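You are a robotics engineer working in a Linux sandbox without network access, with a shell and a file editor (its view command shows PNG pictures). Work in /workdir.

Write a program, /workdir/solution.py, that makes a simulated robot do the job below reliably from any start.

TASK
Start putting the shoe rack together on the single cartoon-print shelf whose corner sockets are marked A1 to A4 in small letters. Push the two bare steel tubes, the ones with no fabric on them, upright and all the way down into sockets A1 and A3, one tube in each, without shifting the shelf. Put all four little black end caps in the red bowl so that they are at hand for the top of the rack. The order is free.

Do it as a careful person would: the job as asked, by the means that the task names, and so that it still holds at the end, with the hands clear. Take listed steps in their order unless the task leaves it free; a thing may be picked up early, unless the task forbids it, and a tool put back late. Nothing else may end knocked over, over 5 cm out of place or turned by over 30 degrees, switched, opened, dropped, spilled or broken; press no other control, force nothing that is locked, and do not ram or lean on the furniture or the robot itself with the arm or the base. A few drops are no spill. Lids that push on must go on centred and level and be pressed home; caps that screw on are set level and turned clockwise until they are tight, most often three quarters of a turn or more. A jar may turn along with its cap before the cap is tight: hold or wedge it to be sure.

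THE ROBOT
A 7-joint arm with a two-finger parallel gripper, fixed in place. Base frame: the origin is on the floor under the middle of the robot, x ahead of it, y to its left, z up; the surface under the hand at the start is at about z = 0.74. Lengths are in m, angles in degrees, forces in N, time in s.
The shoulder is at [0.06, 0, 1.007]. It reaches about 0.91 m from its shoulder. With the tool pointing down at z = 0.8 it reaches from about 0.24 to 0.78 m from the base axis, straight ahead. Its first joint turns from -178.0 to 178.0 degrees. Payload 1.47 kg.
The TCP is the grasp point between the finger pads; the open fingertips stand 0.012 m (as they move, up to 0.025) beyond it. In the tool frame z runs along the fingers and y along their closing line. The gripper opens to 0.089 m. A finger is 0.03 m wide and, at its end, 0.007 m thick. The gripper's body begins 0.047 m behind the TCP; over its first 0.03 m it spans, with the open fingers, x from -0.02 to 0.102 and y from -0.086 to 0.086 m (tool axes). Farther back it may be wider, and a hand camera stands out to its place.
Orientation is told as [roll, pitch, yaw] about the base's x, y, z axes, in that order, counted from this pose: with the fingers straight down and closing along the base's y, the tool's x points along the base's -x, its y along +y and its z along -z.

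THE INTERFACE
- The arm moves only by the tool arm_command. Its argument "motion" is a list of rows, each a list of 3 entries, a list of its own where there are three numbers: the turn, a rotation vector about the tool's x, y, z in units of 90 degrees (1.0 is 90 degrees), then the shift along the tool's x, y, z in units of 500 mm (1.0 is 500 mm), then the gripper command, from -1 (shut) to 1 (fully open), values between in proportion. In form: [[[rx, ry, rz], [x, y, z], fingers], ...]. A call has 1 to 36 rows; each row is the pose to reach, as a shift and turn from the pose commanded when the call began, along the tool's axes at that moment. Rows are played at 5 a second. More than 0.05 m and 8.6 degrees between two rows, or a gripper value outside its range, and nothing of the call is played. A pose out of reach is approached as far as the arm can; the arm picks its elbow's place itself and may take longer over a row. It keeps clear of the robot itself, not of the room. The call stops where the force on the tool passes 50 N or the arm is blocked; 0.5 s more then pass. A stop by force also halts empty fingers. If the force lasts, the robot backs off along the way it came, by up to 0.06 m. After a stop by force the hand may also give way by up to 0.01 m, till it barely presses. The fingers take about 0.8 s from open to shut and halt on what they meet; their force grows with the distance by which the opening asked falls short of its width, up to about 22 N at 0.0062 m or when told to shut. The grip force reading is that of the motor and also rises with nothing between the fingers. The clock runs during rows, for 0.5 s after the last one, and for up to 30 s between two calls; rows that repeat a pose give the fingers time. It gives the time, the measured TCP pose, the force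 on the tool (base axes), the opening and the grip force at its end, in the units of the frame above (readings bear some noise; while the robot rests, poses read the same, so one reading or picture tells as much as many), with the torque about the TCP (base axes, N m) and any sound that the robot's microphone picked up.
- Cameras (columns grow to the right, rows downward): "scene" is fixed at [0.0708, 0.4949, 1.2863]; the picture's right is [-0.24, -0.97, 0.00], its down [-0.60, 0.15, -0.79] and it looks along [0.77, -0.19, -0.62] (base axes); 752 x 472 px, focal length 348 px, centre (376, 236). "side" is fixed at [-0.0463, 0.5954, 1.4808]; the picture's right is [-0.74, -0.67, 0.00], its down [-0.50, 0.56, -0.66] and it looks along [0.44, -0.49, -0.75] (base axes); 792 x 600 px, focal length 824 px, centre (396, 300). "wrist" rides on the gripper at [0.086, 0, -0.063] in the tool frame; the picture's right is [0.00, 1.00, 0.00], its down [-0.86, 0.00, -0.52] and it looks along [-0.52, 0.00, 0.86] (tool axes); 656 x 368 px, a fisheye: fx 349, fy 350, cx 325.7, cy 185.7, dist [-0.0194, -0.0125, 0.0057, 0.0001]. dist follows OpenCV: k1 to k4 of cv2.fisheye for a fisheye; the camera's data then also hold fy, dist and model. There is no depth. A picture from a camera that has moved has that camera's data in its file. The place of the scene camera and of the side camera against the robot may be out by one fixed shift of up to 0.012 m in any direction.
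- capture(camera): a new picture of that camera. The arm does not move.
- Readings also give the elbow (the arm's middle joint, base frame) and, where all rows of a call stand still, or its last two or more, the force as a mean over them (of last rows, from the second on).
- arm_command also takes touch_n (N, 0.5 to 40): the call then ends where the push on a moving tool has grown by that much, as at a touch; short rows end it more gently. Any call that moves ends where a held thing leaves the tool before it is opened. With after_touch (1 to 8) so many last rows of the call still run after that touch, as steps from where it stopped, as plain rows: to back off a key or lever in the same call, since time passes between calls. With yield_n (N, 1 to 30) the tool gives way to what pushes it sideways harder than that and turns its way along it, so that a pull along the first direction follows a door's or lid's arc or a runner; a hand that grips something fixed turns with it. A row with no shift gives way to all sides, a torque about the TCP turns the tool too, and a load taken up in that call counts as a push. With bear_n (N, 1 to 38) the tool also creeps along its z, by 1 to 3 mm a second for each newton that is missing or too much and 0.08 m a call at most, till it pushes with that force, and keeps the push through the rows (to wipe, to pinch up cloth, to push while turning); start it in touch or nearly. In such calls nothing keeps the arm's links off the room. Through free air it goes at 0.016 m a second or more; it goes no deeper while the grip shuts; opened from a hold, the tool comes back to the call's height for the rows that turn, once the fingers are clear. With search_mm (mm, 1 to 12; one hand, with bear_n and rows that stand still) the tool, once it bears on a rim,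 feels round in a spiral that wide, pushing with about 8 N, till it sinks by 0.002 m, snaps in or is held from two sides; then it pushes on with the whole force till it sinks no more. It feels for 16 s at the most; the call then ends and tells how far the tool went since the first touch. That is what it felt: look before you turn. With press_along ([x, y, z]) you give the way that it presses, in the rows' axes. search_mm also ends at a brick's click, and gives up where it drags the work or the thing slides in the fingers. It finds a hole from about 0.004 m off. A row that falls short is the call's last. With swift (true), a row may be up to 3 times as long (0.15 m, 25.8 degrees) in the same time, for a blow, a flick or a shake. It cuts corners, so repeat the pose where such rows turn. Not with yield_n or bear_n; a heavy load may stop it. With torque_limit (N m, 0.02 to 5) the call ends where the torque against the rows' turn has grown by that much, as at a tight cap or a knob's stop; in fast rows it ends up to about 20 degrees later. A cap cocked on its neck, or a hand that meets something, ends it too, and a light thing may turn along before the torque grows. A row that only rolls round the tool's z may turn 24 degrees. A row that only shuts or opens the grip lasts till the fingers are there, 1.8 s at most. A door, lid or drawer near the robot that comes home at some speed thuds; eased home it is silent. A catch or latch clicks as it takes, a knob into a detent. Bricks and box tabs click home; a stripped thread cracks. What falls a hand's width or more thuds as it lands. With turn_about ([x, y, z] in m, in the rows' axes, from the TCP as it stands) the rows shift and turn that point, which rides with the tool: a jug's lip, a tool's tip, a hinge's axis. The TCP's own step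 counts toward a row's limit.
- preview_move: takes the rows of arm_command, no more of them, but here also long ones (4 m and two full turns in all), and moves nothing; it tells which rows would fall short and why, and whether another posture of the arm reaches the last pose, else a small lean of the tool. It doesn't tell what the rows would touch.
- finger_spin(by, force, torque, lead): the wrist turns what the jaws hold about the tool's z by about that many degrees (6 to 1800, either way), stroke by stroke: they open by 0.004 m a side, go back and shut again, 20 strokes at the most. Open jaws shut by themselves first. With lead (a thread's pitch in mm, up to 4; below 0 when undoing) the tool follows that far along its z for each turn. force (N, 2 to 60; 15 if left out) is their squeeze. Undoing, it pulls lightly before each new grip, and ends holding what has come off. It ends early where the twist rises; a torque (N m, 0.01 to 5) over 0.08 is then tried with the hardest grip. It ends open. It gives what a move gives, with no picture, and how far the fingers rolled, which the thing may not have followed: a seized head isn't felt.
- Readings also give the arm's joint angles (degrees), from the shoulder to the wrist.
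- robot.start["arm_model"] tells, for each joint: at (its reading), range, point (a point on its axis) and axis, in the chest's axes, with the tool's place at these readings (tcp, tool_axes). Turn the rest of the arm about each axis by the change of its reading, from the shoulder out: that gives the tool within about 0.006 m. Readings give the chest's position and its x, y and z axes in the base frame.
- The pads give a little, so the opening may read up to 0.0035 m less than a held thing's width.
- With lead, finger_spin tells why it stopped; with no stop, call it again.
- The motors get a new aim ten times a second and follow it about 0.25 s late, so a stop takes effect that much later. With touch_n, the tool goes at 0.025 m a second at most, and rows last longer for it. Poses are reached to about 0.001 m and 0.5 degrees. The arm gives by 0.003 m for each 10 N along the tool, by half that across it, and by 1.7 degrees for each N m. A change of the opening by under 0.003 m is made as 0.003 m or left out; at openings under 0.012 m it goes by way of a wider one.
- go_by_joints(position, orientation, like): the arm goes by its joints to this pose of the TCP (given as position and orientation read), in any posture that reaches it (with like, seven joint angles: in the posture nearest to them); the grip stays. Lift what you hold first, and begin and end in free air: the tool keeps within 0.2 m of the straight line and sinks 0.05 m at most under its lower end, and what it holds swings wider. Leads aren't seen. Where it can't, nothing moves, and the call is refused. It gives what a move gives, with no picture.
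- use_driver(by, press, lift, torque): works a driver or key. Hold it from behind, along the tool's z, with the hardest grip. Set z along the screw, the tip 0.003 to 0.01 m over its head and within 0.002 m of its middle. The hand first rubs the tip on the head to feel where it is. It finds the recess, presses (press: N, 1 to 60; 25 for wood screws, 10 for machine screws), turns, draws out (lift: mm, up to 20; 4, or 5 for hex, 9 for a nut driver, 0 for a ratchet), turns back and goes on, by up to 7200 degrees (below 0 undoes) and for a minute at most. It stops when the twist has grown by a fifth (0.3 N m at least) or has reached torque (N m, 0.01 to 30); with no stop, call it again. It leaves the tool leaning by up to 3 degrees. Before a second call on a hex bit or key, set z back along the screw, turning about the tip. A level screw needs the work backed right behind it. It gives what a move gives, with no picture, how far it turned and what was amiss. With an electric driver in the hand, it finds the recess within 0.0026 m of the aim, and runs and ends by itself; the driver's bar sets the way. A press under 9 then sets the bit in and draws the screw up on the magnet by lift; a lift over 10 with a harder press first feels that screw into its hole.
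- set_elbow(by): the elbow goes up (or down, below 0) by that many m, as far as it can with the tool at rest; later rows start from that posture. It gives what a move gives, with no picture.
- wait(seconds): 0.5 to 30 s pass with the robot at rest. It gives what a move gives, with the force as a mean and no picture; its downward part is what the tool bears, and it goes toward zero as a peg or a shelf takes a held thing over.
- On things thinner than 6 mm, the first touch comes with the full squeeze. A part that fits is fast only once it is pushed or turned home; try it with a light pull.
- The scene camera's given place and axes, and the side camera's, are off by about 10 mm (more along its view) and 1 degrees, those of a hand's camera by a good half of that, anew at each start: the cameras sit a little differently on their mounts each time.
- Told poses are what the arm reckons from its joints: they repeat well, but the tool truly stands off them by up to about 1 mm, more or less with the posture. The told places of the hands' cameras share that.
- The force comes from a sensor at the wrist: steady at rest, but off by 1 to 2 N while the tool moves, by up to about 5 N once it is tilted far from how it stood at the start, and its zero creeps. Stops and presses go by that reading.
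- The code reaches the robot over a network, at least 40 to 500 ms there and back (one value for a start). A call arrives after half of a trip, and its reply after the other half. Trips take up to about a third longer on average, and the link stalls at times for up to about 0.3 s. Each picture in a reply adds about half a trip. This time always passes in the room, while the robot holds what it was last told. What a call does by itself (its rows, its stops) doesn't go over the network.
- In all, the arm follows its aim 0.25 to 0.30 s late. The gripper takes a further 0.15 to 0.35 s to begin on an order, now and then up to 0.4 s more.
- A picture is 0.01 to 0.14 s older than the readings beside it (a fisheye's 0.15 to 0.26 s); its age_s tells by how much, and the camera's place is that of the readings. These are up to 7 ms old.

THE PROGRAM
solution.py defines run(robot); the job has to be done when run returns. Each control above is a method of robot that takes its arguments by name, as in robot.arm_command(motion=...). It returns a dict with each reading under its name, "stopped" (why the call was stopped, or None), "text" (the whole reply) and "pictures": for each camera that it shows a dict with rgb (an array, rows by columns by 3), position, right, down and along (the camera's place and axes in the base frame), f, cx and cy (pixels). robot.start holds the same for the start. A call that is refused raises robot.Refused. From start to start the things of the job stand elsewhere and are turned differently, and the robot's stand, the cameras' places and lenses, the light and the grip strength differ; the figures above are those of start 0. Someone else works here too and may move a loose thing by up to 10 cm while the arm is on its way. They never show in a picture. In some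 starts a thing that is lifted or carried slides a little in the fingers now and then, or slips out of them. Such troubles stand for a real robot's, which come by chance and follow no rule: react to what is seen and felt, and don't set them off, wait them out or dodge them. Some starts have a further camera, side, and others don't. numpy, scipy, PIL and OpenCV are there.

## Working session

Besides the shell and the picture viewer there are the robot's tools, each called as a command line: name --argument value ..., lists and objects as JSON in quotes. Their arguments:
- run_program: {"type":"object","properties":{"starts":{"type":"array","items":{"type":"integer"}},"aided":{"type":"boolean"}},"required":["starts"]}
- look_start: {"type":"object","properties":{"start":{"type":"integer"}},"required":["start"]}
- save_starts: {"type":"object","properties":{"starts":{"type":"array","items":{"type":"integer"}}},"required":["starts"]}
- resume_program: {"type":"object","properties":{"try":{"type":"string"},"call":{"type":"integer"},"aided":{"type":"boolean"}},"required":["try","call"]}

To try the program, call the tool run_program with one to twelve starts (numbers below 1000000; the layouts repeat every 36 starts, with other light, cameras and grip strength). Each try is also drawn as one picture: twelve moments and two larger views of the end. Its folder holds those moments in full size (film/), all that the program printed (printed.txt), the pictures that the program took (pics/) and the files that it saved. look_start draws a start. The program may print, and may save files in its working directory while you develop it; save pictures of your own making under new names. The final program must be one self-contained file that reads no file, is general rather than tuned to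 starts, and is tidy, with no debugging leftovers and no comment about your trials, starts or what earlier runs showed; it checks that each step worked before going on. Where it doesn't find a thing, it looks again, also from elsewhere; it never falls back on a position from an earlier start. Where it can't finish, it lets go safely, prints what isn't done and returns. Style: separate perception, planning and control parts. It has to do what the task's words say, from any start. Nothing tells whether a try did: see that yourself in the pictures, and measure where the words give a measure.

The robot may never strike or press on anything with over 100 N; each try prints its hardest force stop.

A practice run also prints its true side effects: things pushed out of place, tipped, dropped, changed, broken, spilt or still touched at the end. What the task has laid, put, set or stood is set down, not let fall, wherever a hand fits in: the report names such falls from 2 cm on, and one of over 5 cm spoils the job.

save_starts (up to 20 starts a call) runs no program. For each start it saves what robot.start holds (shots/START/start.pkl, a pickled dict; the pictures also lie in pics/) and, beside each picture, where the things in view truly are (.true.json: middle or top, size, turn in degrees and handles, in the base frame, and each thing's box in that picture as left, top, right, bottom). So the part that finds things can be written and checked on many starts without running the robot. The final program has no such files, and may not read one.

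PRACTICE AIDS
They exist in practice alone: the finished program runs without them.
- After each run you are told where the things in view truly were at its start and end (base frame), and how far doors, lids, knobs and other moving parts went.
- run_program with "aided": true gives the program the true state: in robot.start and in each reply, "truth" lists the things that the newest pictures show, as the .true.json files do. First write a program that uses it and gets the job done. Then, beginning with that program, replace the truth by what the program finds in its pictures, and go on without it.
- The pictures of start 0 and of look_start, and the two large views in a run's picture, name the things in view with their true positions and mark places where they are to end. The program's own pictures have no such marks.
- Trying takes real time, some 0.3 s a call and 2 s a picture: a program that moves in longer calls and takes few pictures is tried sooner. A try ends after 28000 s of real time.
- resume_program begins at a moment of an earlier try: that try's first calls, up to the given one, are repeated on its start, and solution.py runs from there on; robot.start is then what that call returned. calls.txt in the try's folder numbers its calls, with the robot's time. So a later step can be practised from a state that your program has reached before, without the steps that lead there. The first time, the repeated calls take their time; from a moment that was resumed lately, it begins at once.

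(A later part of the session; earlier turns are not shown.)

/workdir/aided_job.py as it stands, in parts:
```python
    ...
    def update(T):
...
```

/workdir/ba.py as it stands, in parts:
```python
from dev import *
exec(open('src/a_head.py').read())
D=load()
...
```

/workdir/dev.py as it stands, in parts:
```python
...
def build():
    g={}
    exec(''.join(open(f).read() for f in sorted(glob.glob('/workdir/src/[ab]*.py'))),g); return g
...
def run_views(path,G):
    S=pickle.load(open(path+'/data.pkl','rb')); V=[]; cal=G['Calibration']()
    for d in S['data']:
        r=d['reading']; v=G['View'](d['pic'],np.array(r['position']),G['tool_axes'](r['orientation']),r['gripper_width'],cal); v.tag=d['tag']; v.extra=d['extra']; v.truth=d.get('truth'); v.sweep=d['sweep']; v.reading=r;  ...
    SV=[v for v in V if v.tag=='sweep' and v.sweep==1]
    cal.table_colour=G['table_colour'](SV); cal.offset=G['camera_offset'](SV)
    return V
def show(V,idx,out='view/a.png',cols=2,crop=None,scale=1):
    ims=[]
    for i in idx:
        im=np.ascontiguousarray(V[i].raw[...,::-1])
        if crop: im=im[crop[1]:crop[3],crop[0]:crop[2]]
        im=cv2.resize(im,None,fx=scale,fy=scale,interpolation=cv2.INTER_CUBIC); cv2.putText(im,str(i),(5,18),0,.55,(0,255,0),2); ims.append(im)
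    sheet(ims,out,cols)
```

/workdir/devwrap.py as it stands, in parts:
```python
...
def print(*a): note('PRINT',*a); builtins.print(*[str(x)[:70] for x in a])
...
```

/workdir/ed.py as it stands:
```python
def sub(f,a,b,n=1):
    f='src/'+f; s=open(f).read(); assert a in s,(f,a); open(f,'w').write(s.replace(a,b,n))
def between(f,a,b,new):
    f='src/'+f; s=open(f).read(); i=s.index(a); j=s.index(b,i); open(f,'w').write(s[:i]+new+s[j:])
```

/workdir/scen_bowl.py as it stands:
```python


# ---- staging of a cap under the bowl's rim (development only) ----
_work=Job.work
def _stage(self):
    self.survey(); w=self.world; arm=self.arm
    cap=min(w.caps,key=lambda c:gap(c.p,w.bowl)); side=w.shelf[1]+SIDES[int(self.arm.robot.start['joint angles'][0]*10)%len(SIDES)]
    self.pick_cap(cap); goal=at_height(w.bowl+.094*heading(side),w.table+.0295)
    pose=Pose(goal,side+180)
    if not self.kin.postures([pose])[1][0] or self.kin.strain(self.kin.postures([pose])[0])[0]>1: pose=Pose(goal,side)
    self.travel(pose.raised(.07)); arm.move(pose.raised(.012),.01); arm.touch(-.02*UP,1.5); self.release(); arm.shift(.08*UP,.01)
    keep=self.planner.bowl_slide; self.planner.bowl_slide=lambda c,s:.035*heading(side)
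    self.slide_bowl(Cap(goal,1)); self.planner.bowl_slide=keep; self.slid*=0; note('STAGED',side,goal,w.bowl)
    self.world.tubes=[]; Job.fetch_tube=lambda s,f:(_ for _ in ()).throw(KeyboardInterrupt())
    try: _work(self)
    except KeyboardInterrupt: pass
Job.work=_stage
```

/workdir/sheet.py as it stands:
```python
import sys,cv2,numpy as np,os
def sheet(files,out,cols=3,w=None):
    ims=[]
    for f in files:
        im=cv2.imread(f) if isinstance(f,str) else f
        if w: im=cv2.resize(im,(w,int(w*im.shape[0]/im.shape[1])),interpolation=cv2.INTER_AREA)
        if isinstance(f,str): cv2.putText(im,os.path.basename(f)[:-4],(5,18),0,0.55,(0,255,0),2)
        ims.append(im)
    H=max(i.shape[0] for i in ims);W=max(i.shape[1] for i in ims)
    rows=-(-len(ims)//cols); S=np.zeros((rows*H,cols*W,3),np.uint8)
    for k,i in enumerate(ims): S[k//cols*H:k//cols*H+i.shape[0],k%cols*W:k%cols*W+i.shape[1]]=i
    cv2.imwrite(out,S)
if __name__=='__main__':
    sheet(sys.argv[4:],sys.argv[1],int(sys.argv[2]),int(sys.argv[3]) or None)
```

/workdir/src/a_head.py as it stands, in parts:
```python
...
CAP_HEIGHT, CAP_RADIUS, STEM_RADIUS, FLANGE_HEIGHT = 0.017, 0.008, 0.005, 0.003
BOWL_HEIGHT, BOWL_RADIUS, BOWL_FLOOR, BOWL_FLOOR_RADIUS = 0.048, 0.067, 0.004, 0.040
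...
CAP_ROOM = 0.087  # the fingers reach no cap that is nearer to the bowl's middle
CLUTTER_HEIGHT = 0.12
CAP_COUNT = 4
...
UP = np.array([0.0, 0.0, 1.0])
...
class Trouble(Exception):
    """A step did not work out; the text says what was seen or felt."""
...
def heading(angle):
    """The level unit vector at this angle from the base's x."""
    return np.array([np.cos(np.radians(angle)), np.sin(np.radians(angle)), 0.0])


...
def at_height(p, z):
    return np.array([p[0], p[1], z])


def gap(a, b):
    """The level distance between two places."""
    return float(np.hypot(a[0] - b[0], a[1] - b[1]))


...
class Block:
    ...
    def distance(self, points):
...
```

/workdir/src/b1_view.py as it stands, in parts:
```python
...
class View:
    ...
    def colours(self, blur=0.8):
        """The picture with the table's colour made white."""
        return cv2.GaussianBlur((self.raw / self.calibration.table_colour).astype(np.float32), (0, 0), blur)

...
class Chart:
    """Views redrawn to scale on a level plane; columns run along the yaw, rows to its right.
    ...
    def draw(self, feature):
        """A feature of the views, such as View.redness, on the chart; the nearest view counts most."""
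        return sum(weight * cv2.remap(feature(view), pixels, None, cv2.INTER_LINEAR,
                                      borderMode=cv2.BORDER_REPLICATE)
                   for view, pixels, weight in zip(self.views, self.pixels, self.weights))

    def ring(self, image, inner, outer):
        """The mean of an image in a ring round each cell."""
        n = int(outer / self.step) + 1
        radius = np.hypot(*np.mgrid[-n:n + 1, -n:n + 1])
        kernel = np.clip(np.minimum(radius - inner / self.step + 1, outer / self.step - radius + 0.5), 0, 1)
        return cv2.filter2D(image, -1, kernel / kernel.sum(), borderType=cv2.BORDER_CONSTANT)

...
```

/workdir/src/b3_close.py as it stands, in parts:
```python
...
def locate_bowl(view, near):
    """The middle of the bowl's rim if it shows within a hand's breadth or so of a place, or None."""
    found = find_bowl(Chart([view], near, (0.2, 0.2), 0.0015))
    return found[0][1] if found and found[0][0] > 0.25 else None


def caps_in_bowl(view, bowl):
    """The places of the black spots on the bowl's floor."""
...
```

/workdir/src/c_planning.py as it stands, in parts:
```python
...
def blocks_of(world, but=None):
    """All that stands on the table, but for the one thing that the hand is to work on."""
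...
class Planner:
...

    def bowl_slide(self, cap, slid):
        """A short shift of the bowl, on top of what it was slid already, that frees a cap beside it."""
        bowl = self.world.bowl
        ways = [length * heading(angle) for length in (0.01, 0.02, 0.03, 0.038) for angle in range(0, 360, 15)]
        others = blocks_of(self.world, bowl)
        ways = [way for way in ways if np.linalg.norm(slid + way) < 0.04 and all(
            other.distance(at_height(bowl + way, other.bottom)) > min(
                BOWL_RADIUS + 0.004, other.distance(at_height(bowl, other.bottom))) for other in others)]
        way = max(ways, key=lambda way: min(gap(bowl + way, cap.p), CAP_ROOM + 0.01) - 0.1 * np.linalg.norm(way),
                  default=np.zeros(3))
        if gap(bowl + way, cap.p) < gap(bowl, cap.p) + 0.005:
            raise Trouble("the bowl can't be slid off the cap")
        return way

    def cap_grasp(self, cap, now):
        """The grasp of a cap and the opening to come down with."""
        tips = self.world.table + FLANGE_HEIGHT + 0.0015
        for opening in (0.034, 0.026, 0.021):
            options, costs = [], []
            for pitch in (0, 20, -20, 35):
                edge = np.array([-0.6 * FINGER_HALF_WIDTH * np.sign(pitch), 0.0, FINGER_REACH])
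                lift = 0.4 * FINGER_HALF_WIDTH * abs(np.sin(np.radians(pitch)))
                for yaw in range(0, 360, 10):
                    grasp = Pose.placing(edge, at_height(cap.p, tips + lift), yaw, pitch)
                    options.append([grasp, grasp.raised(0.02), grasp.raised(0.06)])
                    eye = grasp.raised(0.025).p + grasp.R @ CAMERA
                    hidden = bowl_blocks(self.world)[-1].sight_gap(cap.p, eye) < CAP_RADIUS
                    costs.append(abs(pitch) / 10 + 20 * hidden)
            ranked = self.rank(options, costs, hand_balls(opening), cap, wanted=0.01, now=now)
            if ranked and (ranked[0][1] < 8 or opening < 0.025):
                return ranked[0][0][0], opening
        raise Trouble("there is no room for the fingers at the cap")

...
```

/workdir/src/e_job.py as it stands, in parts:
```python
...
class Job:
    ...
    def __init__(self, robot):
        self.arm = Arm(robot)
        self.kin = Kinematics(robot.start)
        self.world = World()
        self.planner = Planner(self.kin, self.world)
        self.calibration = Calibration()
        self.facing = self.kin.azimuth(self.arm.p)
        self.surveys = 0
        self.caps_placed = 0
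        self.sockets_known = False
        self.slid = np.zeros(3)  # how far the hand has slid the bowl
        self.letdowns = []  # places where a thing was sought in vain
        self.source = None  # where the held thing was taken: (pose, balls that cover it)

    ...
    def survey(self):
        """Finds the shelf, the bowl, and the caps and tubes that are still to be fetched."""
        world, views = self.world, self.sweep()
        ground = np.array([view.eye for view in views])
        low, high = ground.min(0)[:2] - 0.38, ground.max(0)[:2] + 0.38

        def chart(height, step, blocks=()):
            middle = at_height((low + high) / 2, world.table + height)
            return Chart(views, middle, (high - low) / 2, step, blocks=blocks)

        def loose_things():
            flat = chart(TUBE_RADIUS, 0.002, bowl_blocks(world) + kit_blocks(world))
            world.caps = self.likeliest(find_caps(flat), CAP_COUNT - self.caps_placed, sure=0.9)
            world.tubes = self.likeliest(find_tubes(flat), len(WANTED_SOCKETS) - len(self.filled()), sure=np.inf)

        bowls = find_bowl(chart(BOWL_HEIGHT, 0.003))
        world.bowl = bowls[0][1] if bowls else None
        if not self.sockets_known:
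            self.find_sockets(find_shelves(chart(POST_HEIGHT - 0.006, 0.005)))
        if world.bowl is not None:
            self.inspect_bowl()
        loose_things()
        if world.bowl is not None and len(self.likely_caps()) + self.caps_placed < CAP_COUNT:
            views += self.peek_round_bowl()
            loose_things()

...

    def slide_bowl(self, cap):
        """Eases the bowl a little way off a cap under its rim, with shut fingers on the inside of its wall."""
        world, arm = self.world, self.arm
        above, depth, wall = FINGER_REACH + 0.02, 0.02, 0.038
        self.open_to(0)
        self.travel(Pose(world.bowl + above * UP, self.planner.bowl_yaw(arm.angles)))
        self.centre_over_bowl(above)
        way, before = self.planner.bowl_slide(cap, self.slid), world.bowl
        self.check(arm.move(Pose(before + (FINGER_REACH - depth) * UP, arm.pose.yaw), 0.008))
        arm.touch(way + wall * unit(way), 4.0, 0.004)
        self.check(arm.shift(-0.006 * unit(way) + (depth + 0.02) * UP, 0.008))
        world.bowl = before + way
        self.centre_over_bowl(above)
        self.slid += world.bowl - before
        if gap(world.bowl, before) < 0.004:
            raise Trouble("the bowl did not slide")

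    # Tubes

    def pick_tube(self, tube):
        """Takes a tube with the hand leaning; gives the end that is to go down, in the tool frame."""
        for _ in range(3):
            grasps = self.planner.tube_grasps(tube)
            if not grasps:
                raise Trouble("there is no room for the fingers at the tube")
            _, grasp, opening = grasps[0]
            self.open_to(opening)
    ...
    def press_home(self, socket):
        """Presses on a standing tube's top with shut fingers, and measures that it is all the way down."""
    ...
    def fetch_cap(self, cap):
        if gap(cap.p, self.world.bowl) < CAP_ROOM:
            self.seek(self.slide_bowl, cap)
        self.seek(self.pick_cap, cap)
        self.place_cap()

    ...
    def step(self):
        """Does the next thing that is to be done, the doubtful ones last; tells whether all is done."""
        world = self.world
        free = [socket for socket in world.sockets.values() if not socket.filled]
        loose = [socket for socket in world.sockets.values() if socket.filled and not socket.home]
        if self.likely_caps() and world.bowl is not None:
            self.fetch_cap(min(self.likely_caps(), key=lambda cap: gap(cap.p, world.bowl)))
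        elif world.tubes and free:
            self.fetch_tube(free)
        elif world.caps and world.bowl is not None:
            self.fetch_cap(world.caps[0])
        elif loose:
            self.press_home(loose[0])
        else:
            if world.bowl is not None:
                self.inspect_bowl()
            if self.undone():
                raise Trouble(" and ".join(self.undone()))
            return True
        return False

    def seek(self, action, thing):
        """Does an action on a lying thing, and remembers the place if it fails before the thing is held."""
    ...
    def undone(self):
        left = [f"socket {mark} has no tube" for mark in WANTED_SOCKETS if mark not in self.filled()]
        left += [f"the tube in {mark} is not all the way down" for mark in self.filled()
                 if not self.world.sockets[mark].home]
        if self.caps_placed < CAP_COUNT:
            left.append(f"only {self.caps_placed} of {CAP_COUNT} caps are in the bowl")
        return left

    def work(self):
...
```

run_program --starts '[38,41]' --aided true

```text
start 38: the program ran to its end; ended at 469 s after 265 calls; force stops 0; side effects: red bowl was pushed out of place; picture: runs/019_start38/film.png
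truly, at the start (base frame, m): short steel tube middle [0.348, 0.421, 0.745], turned 89.0 degrees; socket marked A1 top [0.57, 0.034, 0.76], turned 5.0 degrees; short steel tube middle [0.242, 0.225, 0.745], turned -82.0 degrees; socket marked A3 top [0.533, 0.456, 0.76], turned 5.0 degrees; end cap middle [0.394, 0.277, 0.748], turned 86.0 degrees; plastic bowl middle [0.385, -0.061, 0.764], turned 0.0 degrees; end cap middle [0.36, 0.231, 0.748], turned 30.0 degrees; end cap middle [0.409, 0.375, 0.748], turned 145.0 degrees; end cap middle [0.237, 0.372, 0.748], turned 151.0 degrees; A-marked shoe rack shelf middle [0.665, 0.255, 0.759], turned 5.0 degrees
truly, at the end (base frame, m): short steel tube middle [0.348, 0.421, 0.745], turned 89.0 degrees; socket marked A1 top [0.57, 0.034, 0.76], turned 5.0 degrees; short steel tube middle [0.242, 0.225, 0.745], turned -82.0 degrees; socket marked A3 top [0.533, 0.456, 0.76], turned 5.0 degrees; end cap middle [0.31, -0.089, 0.752], turned 35.0 degrees; plastic bowl middle [0.294, -0.071, 0.764], turned -3.0 degrees; end cap middle [0.28, -0.087, 0.752], turned -46.0 degrees; end cap middle [0.308, -0.06, 0.752], turned 95.0 degrees; end cap middle [0.283, -0.053, 0.752], turned 72.0 degrees

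start 41: the program ran to its end; ended at 361 s after 241 calls; force stops 0; side effects: none; picture: runs/019_start41/film.png
truly, at the start (base frame, m): short steel tube middle [0.49, 0.371, 0.745], turned 135.0 degrees; socket marked A1 top [0.697, 0.321, 0.76], turned 50.0 degrees; short steel tube middle [0.436, 0.214, 0.745], turned 72.0 degrees; socket marked A3 top [0.373, 0.593, 0.76], turned 50.0 degrees; end cap middle [0.356, 0.384, 0.748], turned -95.0 degrees; plastic bowl middle [0.594, 0.161, 0.764], turned 101.0 degrees; end cap middle [0.172, 0.349, 0.748], turned -125.0 degrees; end cap middle [0.254, 0.528, 0.748], turned 40.0 degrees; end cap middle [0.163, 0.492, 0.748], turned -19.0 degrees
truly, at the end (base frame, m): short steel tube middle [0.49, 0.371, 0.745], turned 135.0 degrees; socket marked A1 top [0.697, 0.321, 0.76], turned 50.0 degrees; short steel tube middle [0.436, 0.214, 0.745], turned 72.0 degrees; socket marked A3 top [0.373, 0.593, 0.76], turned 50.0 degrees; end cap middle [0.603, 0.147, 0.752], turned 115.0 degrees; plastic bowl middle [0.588, 0.165, 0.764], turned 102.0 degrees; end cap middle [0.602, 0.177, 0.752], turned 174.0 degrees; end cap middle [0.579, 0.146, 0.752], turned -11.0 degrees; end cap middle [0.581, 0.175, 0.752], turned -79.0 degrees; A-marked shoe rack shelf middle [0.608, 0.545, 0.759], turned 50.0 degrees
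```

```bash
cd /workdir; for r in runs/019_*; do echo $r; grep -A12 STAGED $r/log.txt | cut -c1-200; grep -E "PRINT|STOP|Error" $r/log.txt | cut -c1-200; done
```

```text
runs/019_start38
[153 v16] STAGED 485.0223 [331.   15.4 769.5] [310.9 -49.4 788. ]
[204 v25] camera_offset [ 3.1 -7.7 -5. ]
[215 v26] locate_bowl [-4.5  0.   0. ] err [-0.1 -1. ]
[215 v26] caps_in_bowl 0 
[215 v26] likeliest 4 [(0.99, [239, 372]), (0.98, [395, 276]), (0.98, [409, 374]), (0.63, [335, 14]), (0.34, [529, -424]), (0.3, [207, 178])]
[215 v26] likeliest 2 [(0.81, [351, 420]), (0.71, [247, 224]), (0.39, [501, 82]), (0.38, [499, 426])]
[258 v31] likeliest 4 [(0.99, [239, 372]), (0.97, [393, 272]), (0.87, [409, 368]), (0.72, [335, 16]), (0.34, [529, -424]), (0.28, [353, 632])]
[258 v31] likeliest 2 [(0.81, [351, 420]), (0.77, [241, 224]), (0.39, [499, 82]), (0.38, [499, 388])]
[278 v32] locate_bowl [0. 3. 0.] err [-0.1  2. ]
[285 v32] touch 4.0000 False from 0.7922 to 0.7933 F [-0.3, 0.7, 0.1] w 0.0000
[285 v32] MOVED plastic b [294. -71. 764.] call 159 arm_command [267.3 -92.4 833. ]
[290 v33] locate_bowl [3.  1.5 0. ] err [-1.4  2.3]
[297 v34] locate_cap [-4.  0.  0.] err [-0.6  1. ]
runs/019_start41
[105 v13] STAGED 410.1468 [654.9 233.5 769.5] [615.6 191.2 788. ]
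[140 v20] camera_offset [  0.    2.5 -12.1]
[148 v21] locate_bowl [ 3.  -1.5  0. ] err [ 1.4 -0.4]
[148 v21] caps_in_bowl 0 
[148 v21] likeliest 4 [(0.99, [251, 526]), (0.98, [161, 490]), (0.53, [167, 348]), (0.44, [203, 676]), (0.3, [383, 118]), (0.3, [241, 258])]
[148 v21] likeliest 2 [(0.84, [485, 366]), (0.59, [435, 216]), (0.46, [833, 78]), (0.41, [243, 700])]
[180 v26] likeliest 4 [(0.99, [251, 526]), (0.98, [161, 490]), (0.81, [655, 230]), (0.53, [167, 348]), (0.44, [203, 676]), (0.41, [333, 176])]
[180 v26] likeliest 2 [(0.67, [489, 372]), (0.56, [435, 218]), (0.41, [243, 700]), (0.39, [657, 190])]
[198 v27] locate_bowl [1.5 0.  0. ] err [ 2.9 -0.4]
[205 v27] touch 4.0000 False from 0.7926 to 0.7925 F [0.3, 1.1, -0.3] w 0.0000
[205 v27] MOVED plastic b [588. 165. 764.] call 135 arm_command [567.  140.7 833.1]
[211 v28] locate_bowl [-1.5  3.   0. ] err [0.5 0.7]
[217 v29] locate_cap [0. 0. 0.] err [2.4 0.1]
```

```bash
cd /workdir; grep -B14 STAGED runs/019_start38/log.txt | cut -c1-200
```

```text
[82 v11] caps_in_bowl 0 
[82 v11] likeliest 4 [(0.99, [410, 375]), (0.99, [396, 277]), (0.98, [362, 231]), (0.94, [240, 371]), (0.33, [528, -425]), (0.32, [206, 323])]
[82 v11] likeliest 2 [(0.82, [350, 421]), (0.64, [250, 225]), (0.39, [502, 219]), (0.38, [500, 445])]
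[102 v12] locate_cap [-3. -1.  0.] err [-0.5 -1.1]
[105 v13] locate_cap [0. 1. 0.] err [-0.5 -0.1]
[112 v13] touch 1.5000 True from 0.7858 to 0.7648 F [0.4, -0.1, 0.3] w 0.0336
[126 v13] touch 1.5000 True from 0.7818 to 0.7695 F [-0.1, 0.1, 0.6] w 0.0104
[128 v13] MOVED end cap [332.  15. 748.] call 74 arm_command [330.6  15.9 849.2]
[133 v13] MOVED plastic b [329. -81. 764.] call 76 go_by_joints [385.4 -61.8 832.6]
[137 v14] locate_bowl [-54. -18.   0.] err [2.  1.4]
[140 v15] locate_bowl [-1.5  0.   0. ] err [0.5 1.4]
[148 v15] touch 4.0000 False from 0.7935 to 0.7936 F [-0.1, 0.2, 0.0] w 0.0000
[148 v15] MOVED plastic b [311. -51. 764.] call 85 arm_command [291.2 -24.5 833.2]
[153 v16] locate_bowl [1.5 1.5 0. ] err [-0.1  1.6]
[153 v16] STAGED 485.0223 [331.   15.4 769.5] [310.9 -49.4 788. ]
```

```bash
cd /workdir; sed -n 72,79p runs/019_start38/calls.txt; cat > solution.py <<'E'
import numpy as np
def run(robot):
    s=robot.start
    print('pos',s['position'],s['orientation'],s['joint angles'],s['contact_force'],s.get('stopped'),s['time_s'])
    r=robot.capture(camera='wrist')
    print([(t['name'][:9],np.round(t.get('centre',t.get('top')),3).tolist()) for t in r['truth'] if 'bowl' in t['name']])
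E
```

```text
72 126.2 s arm_command
73 128.4 s arm_command
74 130.9 s arm_command
75 132.6 s arm_command
76 134.3 s go_by_joints
77 135.6 s arm_command
78 137.1 s wait
79 137.5 s capture
```

resume_program --try "019_start38" --call 76 --aided true

```text
start 38: the program ran to its end; ended at 135 s after 1 calls; force stops 0; side effects: none; picture: runs/020_start38/film.png
truly, at the start (base frame, m): short steel tube middle [0.348, 0.421, 0.745], turned 89.0 degrees; socket marked A1 top [0.57, 0.034, 0.76], turned 5.0 degrees; short steel tube middle [0.242, 0.225, 0.745], turned -82.0 degrees; socket marked A3 top [0.533, 0.456, 0.76], turned 5.0 degrees; end cap middle [0.394, 0.277, 0.748], turned 86.0 degrees; plastic bowl middle [0.385, -0.061, 0.764], turned 0.0 degrees; end cap middle [0.36, 0.231, 0.748], turned 30.0 degrees; end cap middle [0.409, 0.375, 0.748], turned 145.0 degrees; end cap middle [0.237, 0.372, 0.748], turned 151.0 degrees; A-marked shoe rack shelf middle [0.665, 0.255, 0.759], turned 5.0 degrees
truly, at the end (base frame, m): short steel tube middle [0.348, 0.421, 0.745], turned 89.0 degrees; socket marked A1 top [0.57, 0.034, 0.76], turned 5.0 degrees; short steel tube middle [0.242, 0.225, 0.745], turned -82.0 degrees; socket marked A3 top [0.533, 0.456, 0.76], turned 5.0 degrees; end cap middle [0.394, 0.277, 0.748], turned 86.0 degrees; plastic bowl middle [0.329, -0.081, 0.764], turned -3.0 degrees; end cap middle [0.332, 0.015, 0.748], turned 15.0 degrees; end cap middle [0.409, 0.375, 0.748], turned 145.0 degrees; end cap middle [0.237, 0.372, 0.748], turned 151.0 degrees; A-marked shoe rack shelf middle [0.665, 0.255, 0.759], turned 5.0 degrees; empty fabric panel middle [0.65, -0.408, 0.744], its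 own corners [[0.545, -0.32, 0.74], [0.516, -0.43, 0.741], [0.755, -0.49, 0.74], [0.784, -0.381, 0.74]], 100% lying open
pos [0.3855, -0.0617, 0.8326] [0.1, 0.1, -90.0] [-10.8, -13.0, 0.0, 155.6, 0.2, 37.4, -100.9] [0.0, 0.3, -0.3] None 134.3
[('plastic b', [0.329, -0.081, 0.764])]
```

resume_program --try "013_start3" --call 73 --aided true

```text
start 3: the program ran to its end; ended at 98 s after 1 calls; force stops 0; side effects: end cap was dropped, not set down; end cap was let fall 6 cm into its place; picture: runs/021_start3/film.png
truly, at the start (base frame, m): short steel tube middle [0.35, 0.382, 0.745], turned 90.0 degrees; socket marked A1 top [0.57, 0.034, 0.76], turned 5.0 degrees; short steel tube middle [0.278, 0.307, 0.745], turned 81.0 degrees; socket marked A3 top [0.533, 0.456, 0.76], turned 5.0 degrees; end cap middle [0.443, 0.379, 0.748], turned -128.0 degrees; plastic bowl middle [0.423, -0.015, 0.764], turned 79.0 degrees; end cap middle [0.319, 0.38, 0.748], turned 128.0 degrees; end cap middle [0.45, 0.522, 0.748], turned 46.0 degrees; end cap middle [0.317, 0.491, 0.748], turned -104.0 degrees; A-marked shoe rack shelf middle [0.665, 0.255, 0.759], turned 5.0 degrees
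truly, at the end (base frame, m): short steel tube middle [0.35, 0.382, 0.745], turned 90.0 degrees; socket marked A1 top [0.57, 0.034, 0.76], turned 5.0 degrees; short steel tube middle [0.278, 0.307, 0.745], turned 81.0 degrees; socket marked A3 top [0.533, 0.456, 0.76], turned 5.0 degrees; end cap middle [0.428, 0.066, 0.748], turned -178.0 degrees; plastic bowl middle [0.471, -0.043, 0.764], turned 81.0 degrees; end cap middle [0.319, 0.38, 0.748], turned 128.0 degrees; end cap middle [0.45, 0.522, 0.748], turned 46.0 degrees; end cap middle [0.317, 0.491, 0.748], turned -104.0 degrees; A-marked shoe rack shelf middle [0.665, 0.255, 0.759], turned 5.0 degrees
pos [0.4464, 0.2385, 1.0513] [0.1, 20.2, -50.8] [26.5, -1.3, -4.7, 105.5, 19.3, 82.4, -111.0] [-0.2, -0.3, 0.0] None 97.7
[('plastic b', [0.471, -0.043, 0.764])]
```

resume_program --try "019_start38" --call 88 --aided true

```text
start 38: the program ran to its end; ended at 154 s after 1 calls; force stops 0; side effects: red bowl was pushed out of place; picture: runs/022_start38/film.png
truly, at the start (base frame, m): short steel tube middle [0.348, 0.421, 0.745], turned 89.0 degrees; socket marked A1 top [0.57, 0.034, 0.76], turned 5.0 degrees; short steel tube middle [0.242, 0.225, 0.745], turned -82.0 degrees; socket marked A3 top [0.533, 0.456, 0.76], turned 5.0 degrees; end cap middle [0.394, 0.277, 0.748], turned 86.0 degrees; plastic bowl middle [0.385, -0.061, 0.764], turned 0.0 degrees; end cap middle [0.36, 0.231, 0.748], turned 30.0 degrees; end cap middle [0.409, 0.375, 0.748], turned 145.0 degrees; end cap middle [0.237, 0.372, 0.748], turned 151.0 degrees; A-marked shoe rack shelf middle [0.665, 0.255, 0.759], turned 5.0 degrees
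truly, at the end (base frame, m): short steel tube middle [0.348, 0.421, 0.745], turned 89.0 degrees; socket marked A1 top [0.57, 0.034, 0.76], turned 5.0 degrees; short steel tube middle [0.242, 0.225, 0.745], turned -82.0 degrees; socket marked A3 top [0.533, 0.456, 0.76], turned 5.0 degrees; end cap middle [0.394, 0.277, 0.748], turned 86.0 degrees; plastic bowl middle [0.311, -0.051, 0.764], turned -5.0 degrees; end cap middle [0.332, 0.015, 0.748], turned 15.0 degrees; end cap middle [0.409, 0.375, 0.748], turned 145.0 degrees; end cap middle [0.237, 0.372, 0.748], turned 151.0 degrees
pos [0.3097, -0.051, 0.8335] [0.1, 0.0, -89.9] [-11.0, -31.2, -0.7, 169.6, -0.5, 41.5, -101.4] [-0.1, 0.1, -0.2] None 153.0
[('plastic b', [0.311, -0.051, 0.764])]
```

```bash
cd /workdir; python3 - <<'E'
from ed import *
f='c_planning.py'
between(f,"    def bowl_slide(self","    def cap_grasp",'''    def bowl_slide(self, lack):
        """The short, clear shift of the bowl that does most to lessen lack(its middle), a length."""
        bowl = self.world.bowl
        ways = np.array([length * heading(angle) for length in np.arange(0.0, 0.061, 0.005)
                         for angle in range(0, 360, 10)])
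        costs = np.array([max(lack(bowl + way), 0.0) + 0.1 * np.linalg.norm(way) for way in ways])
        for block in blocks_of(self.world, bowl):
            room = block.distance(at_height(bowl, block.bottom) + ways)
            costs[room < min(room[0], BOWL_RADIUS + 0.004)] = np.inf
        if costs.min() > costs[0] - 0.003:
            raise Trouble("there is no room to slide the bowl")
        return ways[costs.argmin()]

''')
sub('a_head.py',"CLUTTER_HEIGHT =","BOWL_LEEWAY = 0.04  # how far from its first place the bowl may be left\nCLUTTER_HEIGHT =")
f='e_job.py'
sub(f,"        self.slid = np.zeros(3)  # how far the hand has slid the bowl\n","        self.bowl_home = None  # where the bowl was first seen\n")
sub(f,"        if not self.sockets_known:\n","        if self.bowl_home is None:\n            self.bowl_home = world.bowl\n        if not self.sockets_known:\n")
sub(f,'''    def slide_bowl(self, cap):
        """Eases the bowl a little way off a cap under its rim, with shut fingers on the inside of its wall."""''','''    def slide_bowl(self, lack):
        """Eases the bowl to where lack(its middle) is nil, with shut fingers on the inside of its wall."""''')
sub(f,"self.planner.bowl_slide(cap, self.slid)","self.planner.bowl_slide(lack)")
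sub(f,"        self.slid += world.bowl - before\n","")
sub(f,'''            raise Trouble("the bowl did not slide")
''','''            raise Trouble("the bowl did not slide")

    def uncover(self, cap):
        self.slide_bowl(lambda bowl: CAP_ROOM + 0.01 - gap(bowl, cap.p))

    def bowl_astray(self):
        return self.world.bowl is not None and gap(self.world.bowl, self.bowl_home) > BOWL_LEEWAY

    def return_bowl(self):
        self.slide_bowl(lambda bowl: gap(bowl, self.bowl_home) - 0.75 * BOWL_LEEWAY)
''')
sub(f,"self.seek(self.slide_bowl, cap)","self.seek(self.uncover, cap)")
sub(f,'''        elif world.caps and world.bowl is not None:
            self.fetch_cap(world.caps[0])
        elif loose:
            self.press_home(loose[0])
''','''        elif self.bowl_astray():
            self.return_bowl()
        elif loose:
            self.press_home(loose[0])
        elif world.caps and world.bowl is not None:
            self.fetch_cap(world.caps[0])
''')
sub(f,'''        return left
''','''        if self.bowl_astray():
            left.append("the bowl is out of place")
        return left
''')
E
sed -i 's/lambda c,s:.035/lambda c:.035/; s/self.slide_bowl(Cap(goal,1))/self.slide_bowl(None)/; s/ self.slid\*=0;//' scen_bowl.py
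cat > summ.sh <<'E'
#!/bin/bash
# short digest of a batch: troubles, unplanned moves, depths
for r in /workdir/runs/$1_start*; do echo "== $(basename $r) $(grep -h cpu $r/log.txt | tail -1)"; grep -E "STOP|PRINT (L|N|S)|Error|Traceback|probe True|MOVED (plastic|A-m)" $r/log.txt | cut -c1-${2:-150} | head -${3:-12}; grep -E "top (before|after)" $r/log.txt | awk '{printf "%s ",$5}'; echo; done
E
chmod +x summ.sh; ./mk.sh
```

```text
(no output)
```

run_program --starts '[2,4,6,7,8,9]' --aided true

```text
start 2: the program ran to its end; ended at 742 s after 432 calls; force stops 0; side effects: none; picture: runs/023_start2/film.png
truly, at the start (base frame, m): short steel tube middle [0.348, 0.421, 0.745], turned 89.0 degrees; socket marked A1 top [0.57, 0.034, 0.76], turned 5.0 degrees; short steel tube middle [0.242, 0.225, 0.745], turned -82.0 degrees; socket marked A3 top [0.533, 0.456, 0.76], turned 5.0 degrees; end cap middle [0.394, 0.277, 0.748], turned 86.0 degrees; plastic bowl middle [0.385, -0.061, 0.764], turned 0.0 degrees; end cap middle [0.36, 0.231, 0.748], turned 30.0 degrees; end cap middle [0.409, 0.375, 0.748], turned 145.0 degrees; end cap middle [0.237, 0.372, 0.748], turned 151.0 degrees
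truly, at the end (base frame, m): short steel tube middle [0.569, 0.037, 0.842], turned 17.0 degrees; socket marked A1 top [0.569, 0.037, 0.76], turned 5.0 degrees; short steel tube middle [0.532, 0.459, 0.842], turned -128.0 degrees; socket marked A3 top [0.531, 0.458, 0.76], turned 5.0 degrees; end cap middle [0.365, -0.049, 0.752], turned 36.0 degrees; plastic bowl middle [0.385, -0.061, 0.764], turned 0.0 degrees; end cap middle [0.401, -0.077, 0.752], turned -21.0 degrees; end cap middle [0.397, -0.052, 0.75], turned 163.0 degrees; end cap middle [0.37, -0.076, 0.752], turned 71.0 degrees; empty fabric panel middle [0.65, -0.408, 0.744], its own corners [[0.545, -0.32, 0.74], [0.516, -0.43, 0.741], [0.755, -0.49, 0.74], [0.784, -0.381, 0.74]], 100% lying open
Looking again, as the move was stopped: the held thing left the tool; 
Looking again, as only 3 of 4 caps are in the bowl.
Looking again, as only 3 of 4 caps are in the bowl.
Done: the tubes stand in A1 and A3 and the caps are in the bowl.

start 4: the program ran to its end; ended at 396 s after 270 calls; force stops 0; side effects: none; picture: runs/023_start4/film.png
truly, at the start (base frame, m): short steel tube middle [0.327, 0.421, 0.745], turned 88.0 degrees; socket marked A1 top [0.62, 0.084, 0.76], turned 5.0 degrees; short steel tube middle [0.29, 0.396, 0.745], turned -85.0 degrees; socket marked A3 top [0.583, 0.506, 0.76], turned 5.0 degrees; end cap middle [0.469, 0.371, 0.748], turned -124.0 degrees; plastic bowl middle [0.425, 0.145, 0.764], turned -175.0 degrees; end cap middle [0.407, 0.361, 0.748], turned -102.0 degrees; end cap middle [0.545, 0.524, 0.748], turned -175.0 degrees; end cap middle [0.394, 0.476, 0.748], turned 36.0 degrees
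truly, at the end (base frame, m): short steel tube middle [0.62, 0.086, 0.842], turned 12.0 degrees; socket marked A1 top [0.62, 0.086, 0.76], turned 5.0 degrees; short steel tube middle [0.585, 0.508, 0.842], turned -130.0 degrees; socket marked A3 top [0.584, 0.507, 0.76], turned 5.0 degrees; end cap middle [0.41, 0.159, 0.752], turned -144.0 degrees; plastic bowl middle [0.425, 0.145, 0.764], turned -175.0 degrees; end cap middle [0.44, 0.131, 0.752], turned -152.0 degrees; end cap middle [0.411, 0.132, 0.752], turned 115.0 degrees; end cap middle [0.439, 0.158, 0.752], turned 6.0 degrees; A-marked shoe rack shelf middle [0.715, 0.306, 0.759], turned 5.0 degrees
Done: the tubes stand in A1 and A3 and the caps are in the bowl.

start 6: the program ran to its end; ended at 525 s after 304 calls; force stops 0; side effects: none; picture: runs/023_start6/film.png
truly, at the start (base frame, m): short steel tube middle [0.521, 0.453, 0.745], turned -77.0 degrees; socket marked A1 top [0.62, 0.084, 0.76], turned 5.0 degrees; short steel tube middle [0.378, 0.314, 0.745], turned 76.0 degrees; socket marked A3 top [0.583, 0.506, 0.76], turned 5.0 degrees; end cap middle [0.466, 0.413, 0.748], turned -101.0 degrees; plastic bowl middle [0.417, 0.085, 0.764], turned -26.0 degrees; end cap middle [0.32, 0.389, 0.748], turned 31.0 degrees; end cap middle [0.465, 0.564, 0.748], turned 112.0 degrees; end cap middle [0.335, 0.537, 0.748], turned -126.0 degrees
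truly, at the end (base frame, m): short steel tube middle [0.621, 0.085, 0.842], turned 24.0 degrees; socket marked A1 top [0.621, 0.085, 0.76], turned 5.0 degrees; short steel tube middle [0.584, 0.507, 0.842], turned 72.0 degrees; socket marked A3 top [0.584, 0.506, 0.76], turned 5.0 degrees; end cap middle [0.432, 0.072, 0.752], turned -171.0 degrees; plastic bowl middle [0.417, 0.085, 0.764], turned -26.0 degrees; end cap middle [0.403, 0.071, 0.752], turned -19.0 degrees; end cap middle [0.43, 0.097, 0.752], turned 72.0 degrees; end cap middle [0.401, 0.098, 0.752], turned -176.0 degrees; A-marked shoe rack shelf middle [0.716, 0.306, 0.759], turned 5.0 degrees; B-marked shoe rack shelf middle [0.886, -0.065, 0.835], turned -82.0 degrees; C-marked shoe rack shelf middle [0.884, -0.05, 0.797], turned -82.0 degrees
Looking again, as the cap has moved.
Done: the tubes stand in A1 and A3 and the caps are in the bowl.

start 7: the program ran to its end; ended at 413 s after 267 calls; force stops 0; side effects: none; picture: runs/023_start7/film.png
truly, at the start (base frame, m): short steel tube middle [0.561, 0.38, 0.745], turned -92.0 degrees; socket marked A1 top [0.67, 0.034, 0.76], turned 5.0 degrees; short steel tube middle [0.416, 0.191, 0.745], turned 103.0 degrees; socket marked A3 top [0.633, 0.456, 0.76], turned 5.0 degrees; end cap middle [0.463, 0.383, 0.748], turned -42.0 degrees; plastic bowl middle [0.524, 0.027, 0.764], turned 3.0 degrees; end cap middle [0.424, 0.303, 0.748], turned -168.0 degrees; end cap middle [0.446, 0.475, 0.748], turned 31.0 degrees; end cap middle [0.384, 0.448, 0.748], turned -173.0 degrees
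truly, at the end (base frame, m): short steel tube middle [0.669, 0.036, 0.842], turned -174.0 degrees; socket marked A1 top [0.668, 0.036, 0.76], turned 5.0 degrees; short steel tube middle [0.632, 0.458, 0.842], turned 51.0 degrees; socket marked A3 top [0.632, 0.457, 0.76], turned 5.0 degrees; end cap middle [0.507, 0.04, 0.752], turned -82.0 degrees; plastic bowl middle [0.524, 0.027, 0.764], turned 3.0 degrees; end cap middle [0.538, 0.012, 0.752], turned 152.0 degrees; end cap middle [0.509, 0.012, 0.752], turned -18.0 degrees; end cap middle [0.537, 0.04, 0.752], turned 137.0 degrees; A-marked shoe rack shelf middle [0.764, 0.256, 0.759], turned 5.0 degrees; B-marked shoe rack shelf middle [0.936, -0.115, 0.835], turned -82.0 degrees; C-marked shoe rack shelf middle [0.934, -0.1, 0.797], turned -82.0 degrees; D-marked shoe rack shelf middle [0.936, -0.115, 0.759], turned -82.0 degrees
Done: the tubes stand in A1 and A3 and the caps are in the bowl.

start 8: the program ran to its end; ended at 574 s after 325 calls; force stops 0; side effects: none; picture: runs/023_start8/film.png
truly, at the start (base frame, m): short steel tube middle [0.482, 0.312, 0.745], turned -160.0 degrees; socket marked A1 top [0.62, 0.084, 0.76], turned 5.0 degrees; short steel tube middle [0.327, 0.217, 0.745], turned 8.0 degrees; socket marked A3 top [0.583, 0.506, 0.76], turned 5.0 degrees; end cap middle [0.407, 0.391, 0.748], turned 147.0 degrees; plastic bowl middle [0.454, -0.048, 0.764], turned 168.0 degrees; end cap middle [0.323, 0.279, 0.748], turned -66.0 degrees; end cap middle [0.415, 0.485, 0.748], turned 176.0 degrees; end cap middle [0.356, 0.462, 0.748], turned -102.0 degrees
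truly, at the end (base frame, m): short steel tube middle [0.621, 0.085, 0.842], turned 5.0 degrees; socket marked A1 top [0.62, 0.085, 0.76], turned 5.0 degrees; short steel tube middle [0.583, 0.506, 0.842], turned -136.0 degrees; socket marked A3 top [0.583, 0.506, 0.76], turned 5.0 degrees; end cap middle [0.439, -0.035, 0.752], turned 87.0 degrees; plastic bowl middle [0.454, -0.048, 0.764], turned 168.0 degrees; end cap middle [0.47, -0.062, 0.752], turned -106.0 degrees; end cap middle [0.439, -0.062, 0.752], turned 88.0 degrees; end cap middle [0.468, -0.035, 0.752], turned -162.0 degrees; empty fabric panel middle [0.7, -0.358, 0.744], its own corners [[0.595, -0.27, 0.74], [0.566, -0.38, 0.741], [0.805, -0.44, 0.74], [0.834, -0.331, 0.74]], 100% lying open; B-marked shoe rack shelf middle [0.886, -0.065, 0.835], turned -82.0 degrees; C-marked shoe rack shelf middle [0.884, -0.05, 0.797], turned -82.0 degrees; D-marked shoe rack shelf middle [0.886, -0.065, 0.759], turned -82.0 degrees
Looking again, as the cap has moved.
Done: the tubes stand in A1 and A3 and the caps are in the bowl.

start 9: the program ran to its end; ended at 423 s after 268 calls; force stops 0; side effects: none; picture: runs/023_start9/film.png
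truly, at the start (base frame, m): short steel tube middle [0.498, 0.292, 0.745], turned -115.0 degrees; socket marked A1 top [0.62, 0.034, 0.76], turned 5.0 degrees; short steel tube middle [0.339, 0.154, 0.745], turned 175.0 degrees; socket marked A3 top [0.583, 0.456, 0.76], turned 5.0 degrees; end cap middle [0.413, 0.337, 0.748], turned 71.0 degrees; plastic bowl middle [0.513, -0.093, 0.764], turned -119.0 degrees; end cap middle [0.306, 0.317, 0.748], turned 179.0 degrees; end cap middle [0.431, 0.418, 0.748], turned -101.0 degrees; end cap middle [0.327, 0.406, 0.748], turned -68.0 degrees
truly, at the end (base frame, m): short steel tube middle [0.621, 0.036, 0.842], turned -171.0 degrees; socket marked A1 top [0.62, 0.036, 0.76], turned 5.0 degrees; short steel tube middle [0.584, 0.457, 0.842], turned -130.0 degrees; socket marked A3 top [0.584, 0.457, 0.76], turned 5.0 degrees; end cap middle [0.528, -0.106, 0.752], turned 11.0 degrees; plastic bowl middle [0.513, -0.093, 0.764], turned -119.0 degrees; end cap middle [0.499, -0.105, 0.752], turned 109.0 degrees; end cap middle [0.498, -0.077, 0.752], turned -162.0 degrees; end cap middle [0.527, -0.08, 0.752], turned -137.0 degrees; B-marked shoe rack shelf middle [0.886, -0.115, 0.835], turned -82.0 degrees; C-marked shoe rack shelf middle [0.884, -0.1, 0.797], turned -82.0 degrees; D-marked shoe rack shelf middle [0.886, -0.115, 0.759], turned -82.0 degrees; A-marked shoe rack shelf middle [0.716, 0.256, 0.759], turned 5.0 degrees; empty fabric panel middle [0.7, -0.408, 0.744], its own corners [[0.595, -0.32, 0.74], [0.566, -0.43, 0.741], [0.805, -0.49, 0.74], [0.834, -0.381, 0.74]], 100% lying open
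Done: the tubes stand in A1 and A3 and the caps are in the bowl.
```

```bash
cd /workdir; ./summ.sh 023
```

```text
== 023_start2 [741 v77] cpu 82.9246
[204 v21] STOP call 121 go_by_joints the held thing left the tool; the commanded pose is now the  [402.9  52.2 835.3] [0.5, -0.3, 0.2] 0.0000 
[205 v21] PRINT Looking again, as the move was stopped: the held thing left the tool; the commanded pose is now the measured one.
[493 v50] MOVED A-marked  [663. 257. 759.] call 289 arm_command [506.1 457.7 854.5]
[526 v51] PRINT Looking again, as only 3 of 4 caps are in the bowl.
[616 v62] PRINT Looking again, as only 3 of 4 caps are in the bowl.
-0.0012 -0.0017 -0.0016 -0.0017 
== 023_start4 [395 v43] cpu 27.5281
-0.0002 -0.0009 -0.0010 -0.0024 
== 023_start6 [524 v50] cpu 37.0166
[85 v10] PRINT Looking again, as the cap has moved.
-0.0009 -0.0014 -0.0027 -0.0026 
== 023_start7 [412 v42] cpu 26.5935
[386 v41] MOVED A-marked  [763. 256. 759.] call 253 arm_command [647.3  47.9 856.9]
-0.0027 -0.0032 -0.0012 -0.0013 
== 023_start8 [573 v55] cpu 44.6825
[246 v24] PRINT Looking again, as the cap has moved.
0.0009 -0.0020 0.0005 -0.0004 
== 023_start9 [422 v43] cpu 28.4341
-0.0010 -0.0013 -0.0002 -0.0009 
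```

```bash
cd /workdir; grep -E "caps_in_bowl|MOVED end" runs/023_start2/log.txt | cut -c1-140; cat > _a.py <<'E'
from dev import *
G=build(); V=run_views('runs/023_start2',G)
idx=[i for i,v in enumerate(V) if v.tag=='inspect_bowl']; print(idx)
show(V,idx[-4:],cols=2,crop=(200,20,460,230),scale=2)
E
python3 _a.py
```

```text
[78 v11] caps_in_bowl 0 
[123 v14] caps_in_bowl 2 [ -2.1 -39.9  19.6  37.1]
[133 v15] MOVED end cap [400. -77. 752.] call 80 arm_command [399.5 -74.3 838.1]
[165 v18] caps_in_bowl 1 [ 14.  -11.9]
[175 v19] MOVED end cap [370. -49. 752.] call 105 arm_command [369.4 -46.5 837.6]
[204 v21] MOVED end cap [420.  66. 746.] call 121 go_by_joints [402.9  52.2 835.3]
[264 v30] caps_in_bowl 3 [-15.4  12.6  13.3 -15.4  33.6 -22.4]
[311 v33] caps_in_bowl 4 [-14.7  14.   14.  -12.6  -0.7 -39.9  21.7  35.7]
[321 v34] MOVED end cap [370. -76. 752.] call 187 arm_command [370.3 -74.2 838.1]
[526 v51] caps_in_bowl 3 [-15.4 -15.4 -14.7  11.2  14.7 -16.8]
[597 v61] caps_in_bowl 4 [-16.1 -15.4 -15.4  11.2  12.6 -16.1  32.9 -24.5]
[616 v62] caps_in_bowl 3 [-16.8 -14.7 -15.4  11.9  13.3 -16.1]
[683 v72] caps_in_bowl 3 [-16.1 -14.7 -15.4  12.6  14.  -16.1]
[726 v75] caps_in_bowl 4 [-15.4  14.  -16.8 -11.9  12.6 -12.6  20.3  36.4]
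[733 v76] MOVED end cap [365. -49. 752.] call 428 arm_command [397.  -48.  772.7]
[733 v76] MOVED end cap [397. -52. 750.] call 428 arm_command [397.  -48.  772.7]
[741 v77] caps_in_bowl 4 [  8.4   9.8 -21.   11.9 -16.1 -14.7  13.3 -16.1]
[11, 30, 51, 61, 62, 72, 77]
```

View /workdir/view/a.png

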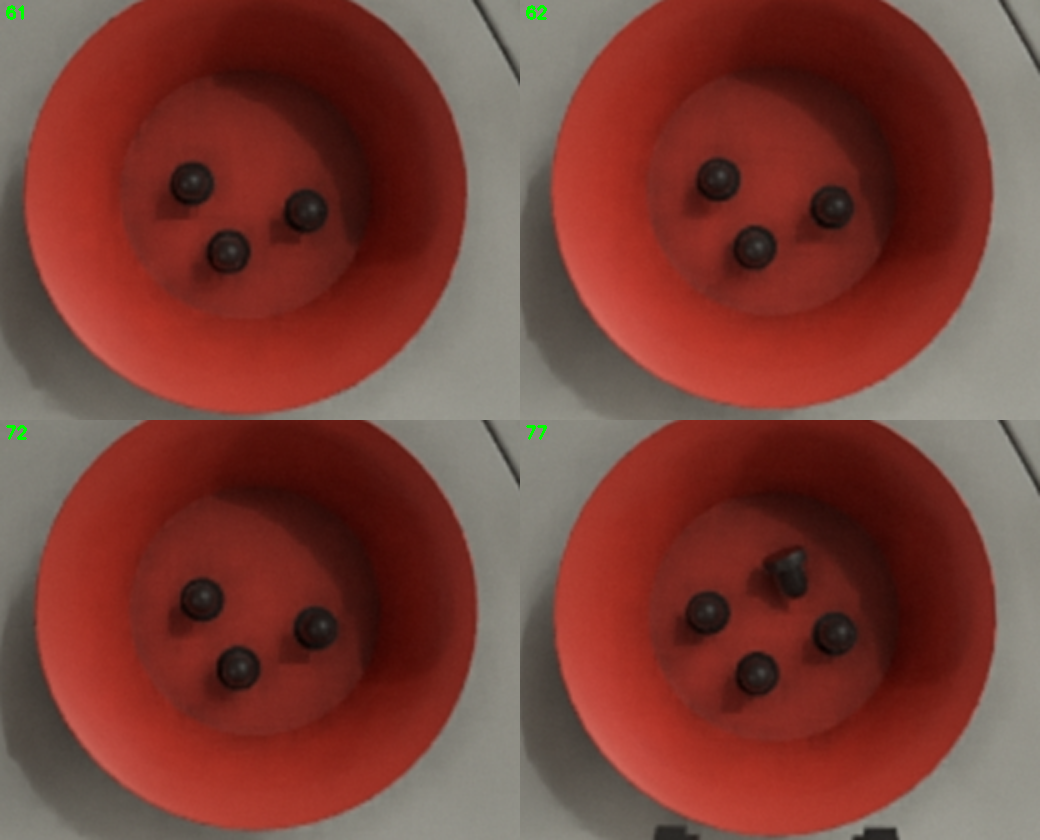

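```bash
cd /workdir; cat > t_bowl.py <<'E'
from dev import *
import sys
G=build(); globals().update(G)
def spots(view,bowl):
    level = bowl - (BOWL_HEIGHT - BOWL_FLOOR - CAP_HEIGHT / 2) * UP
    chart = Chart([view], level, (0.055, 0.055), 0.0007)
    red,green = (chart.draw(lambda view: view.colours()[..., k]) for k in (0,1))
    ratio=chart.ring(green,0,.0045)/(chart.ring(red,0,.0045)+1e-3)
    return chart,ratio
for path in sys.argv[1:]:
    V=run_views(path,G); T=[];F=[];bad=[]
    for i,v in enumerate(V):
        if v.tag not in('inspect_bowl',): continue
        b=[t for t in v.truth if 'bowl' in t['name']]
        if not b: continue
        bowl=locate_bowl(v,at_height(b[0]['centre'],.788)); caps=[np.array(t['centre']) for t in v.truth if 'end cap' in t['name'] and gap(t['centre'],bowl)<.05]
        chart,ratio=spots(v,bowl); d=lambda p:np.linalg.norm((chart.places-p)[...,:2],axis=2)
        far=(d(bowl)<.044)
        for c in caps: T.append(ratio[d(c)<.005].max()); far&=d(c)>.016
        F.append(ratio[far].max())
        n=len(caps_in_bowl(v,bowl))
        if n!=len(caps): bad.append((i,n,len(caps)))
    print(path[5:],'true min',round(float(min(T,default=9)),2),'max',round(float(max(T,default=9)),2),'false max',round(float(max(F)),2),bad)
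E
python3 t_bowl.py runs/012_* runs/013_* runs/017_* runs/019_* runs/023_*
```

```text
012_start0 true min 0.73 max 0.89 false max 0.33 []
013_start1 true min 0.81 max 0.84 false max 0.36 []
013_start13 true min 0.72 max 0.82 false max 0.34 []
013_start3 true min 0.73 max 0.8 false max 0.34 []
013_start5 true min 0.77 max 0.8 false max 0.34 []
017_start3 true min 0.76 max 0.78 false max 0.34 []
019_start38 true min 9.0 max 9.0 false max 0.31 []
019_start41 true min 9.0 max 9.0 false max 0.33 []
023_start2 true min 0.73 max 0.79 false max 0.34 [(30, 3, 2), (61, 4, 3)]
023_start4 true min 0.74 max 0.77 false max 0.35 []
023_start6 true min 0.77 max 0.83 false max 0.34 []
023_start7 true min 0.76 max 0.81 false max 0.34 []
023_start8 true min 0.72 max 0.8 false max 0.34 []
023_start9 true min 0.76 max 0.78 false max 0.35 []
```

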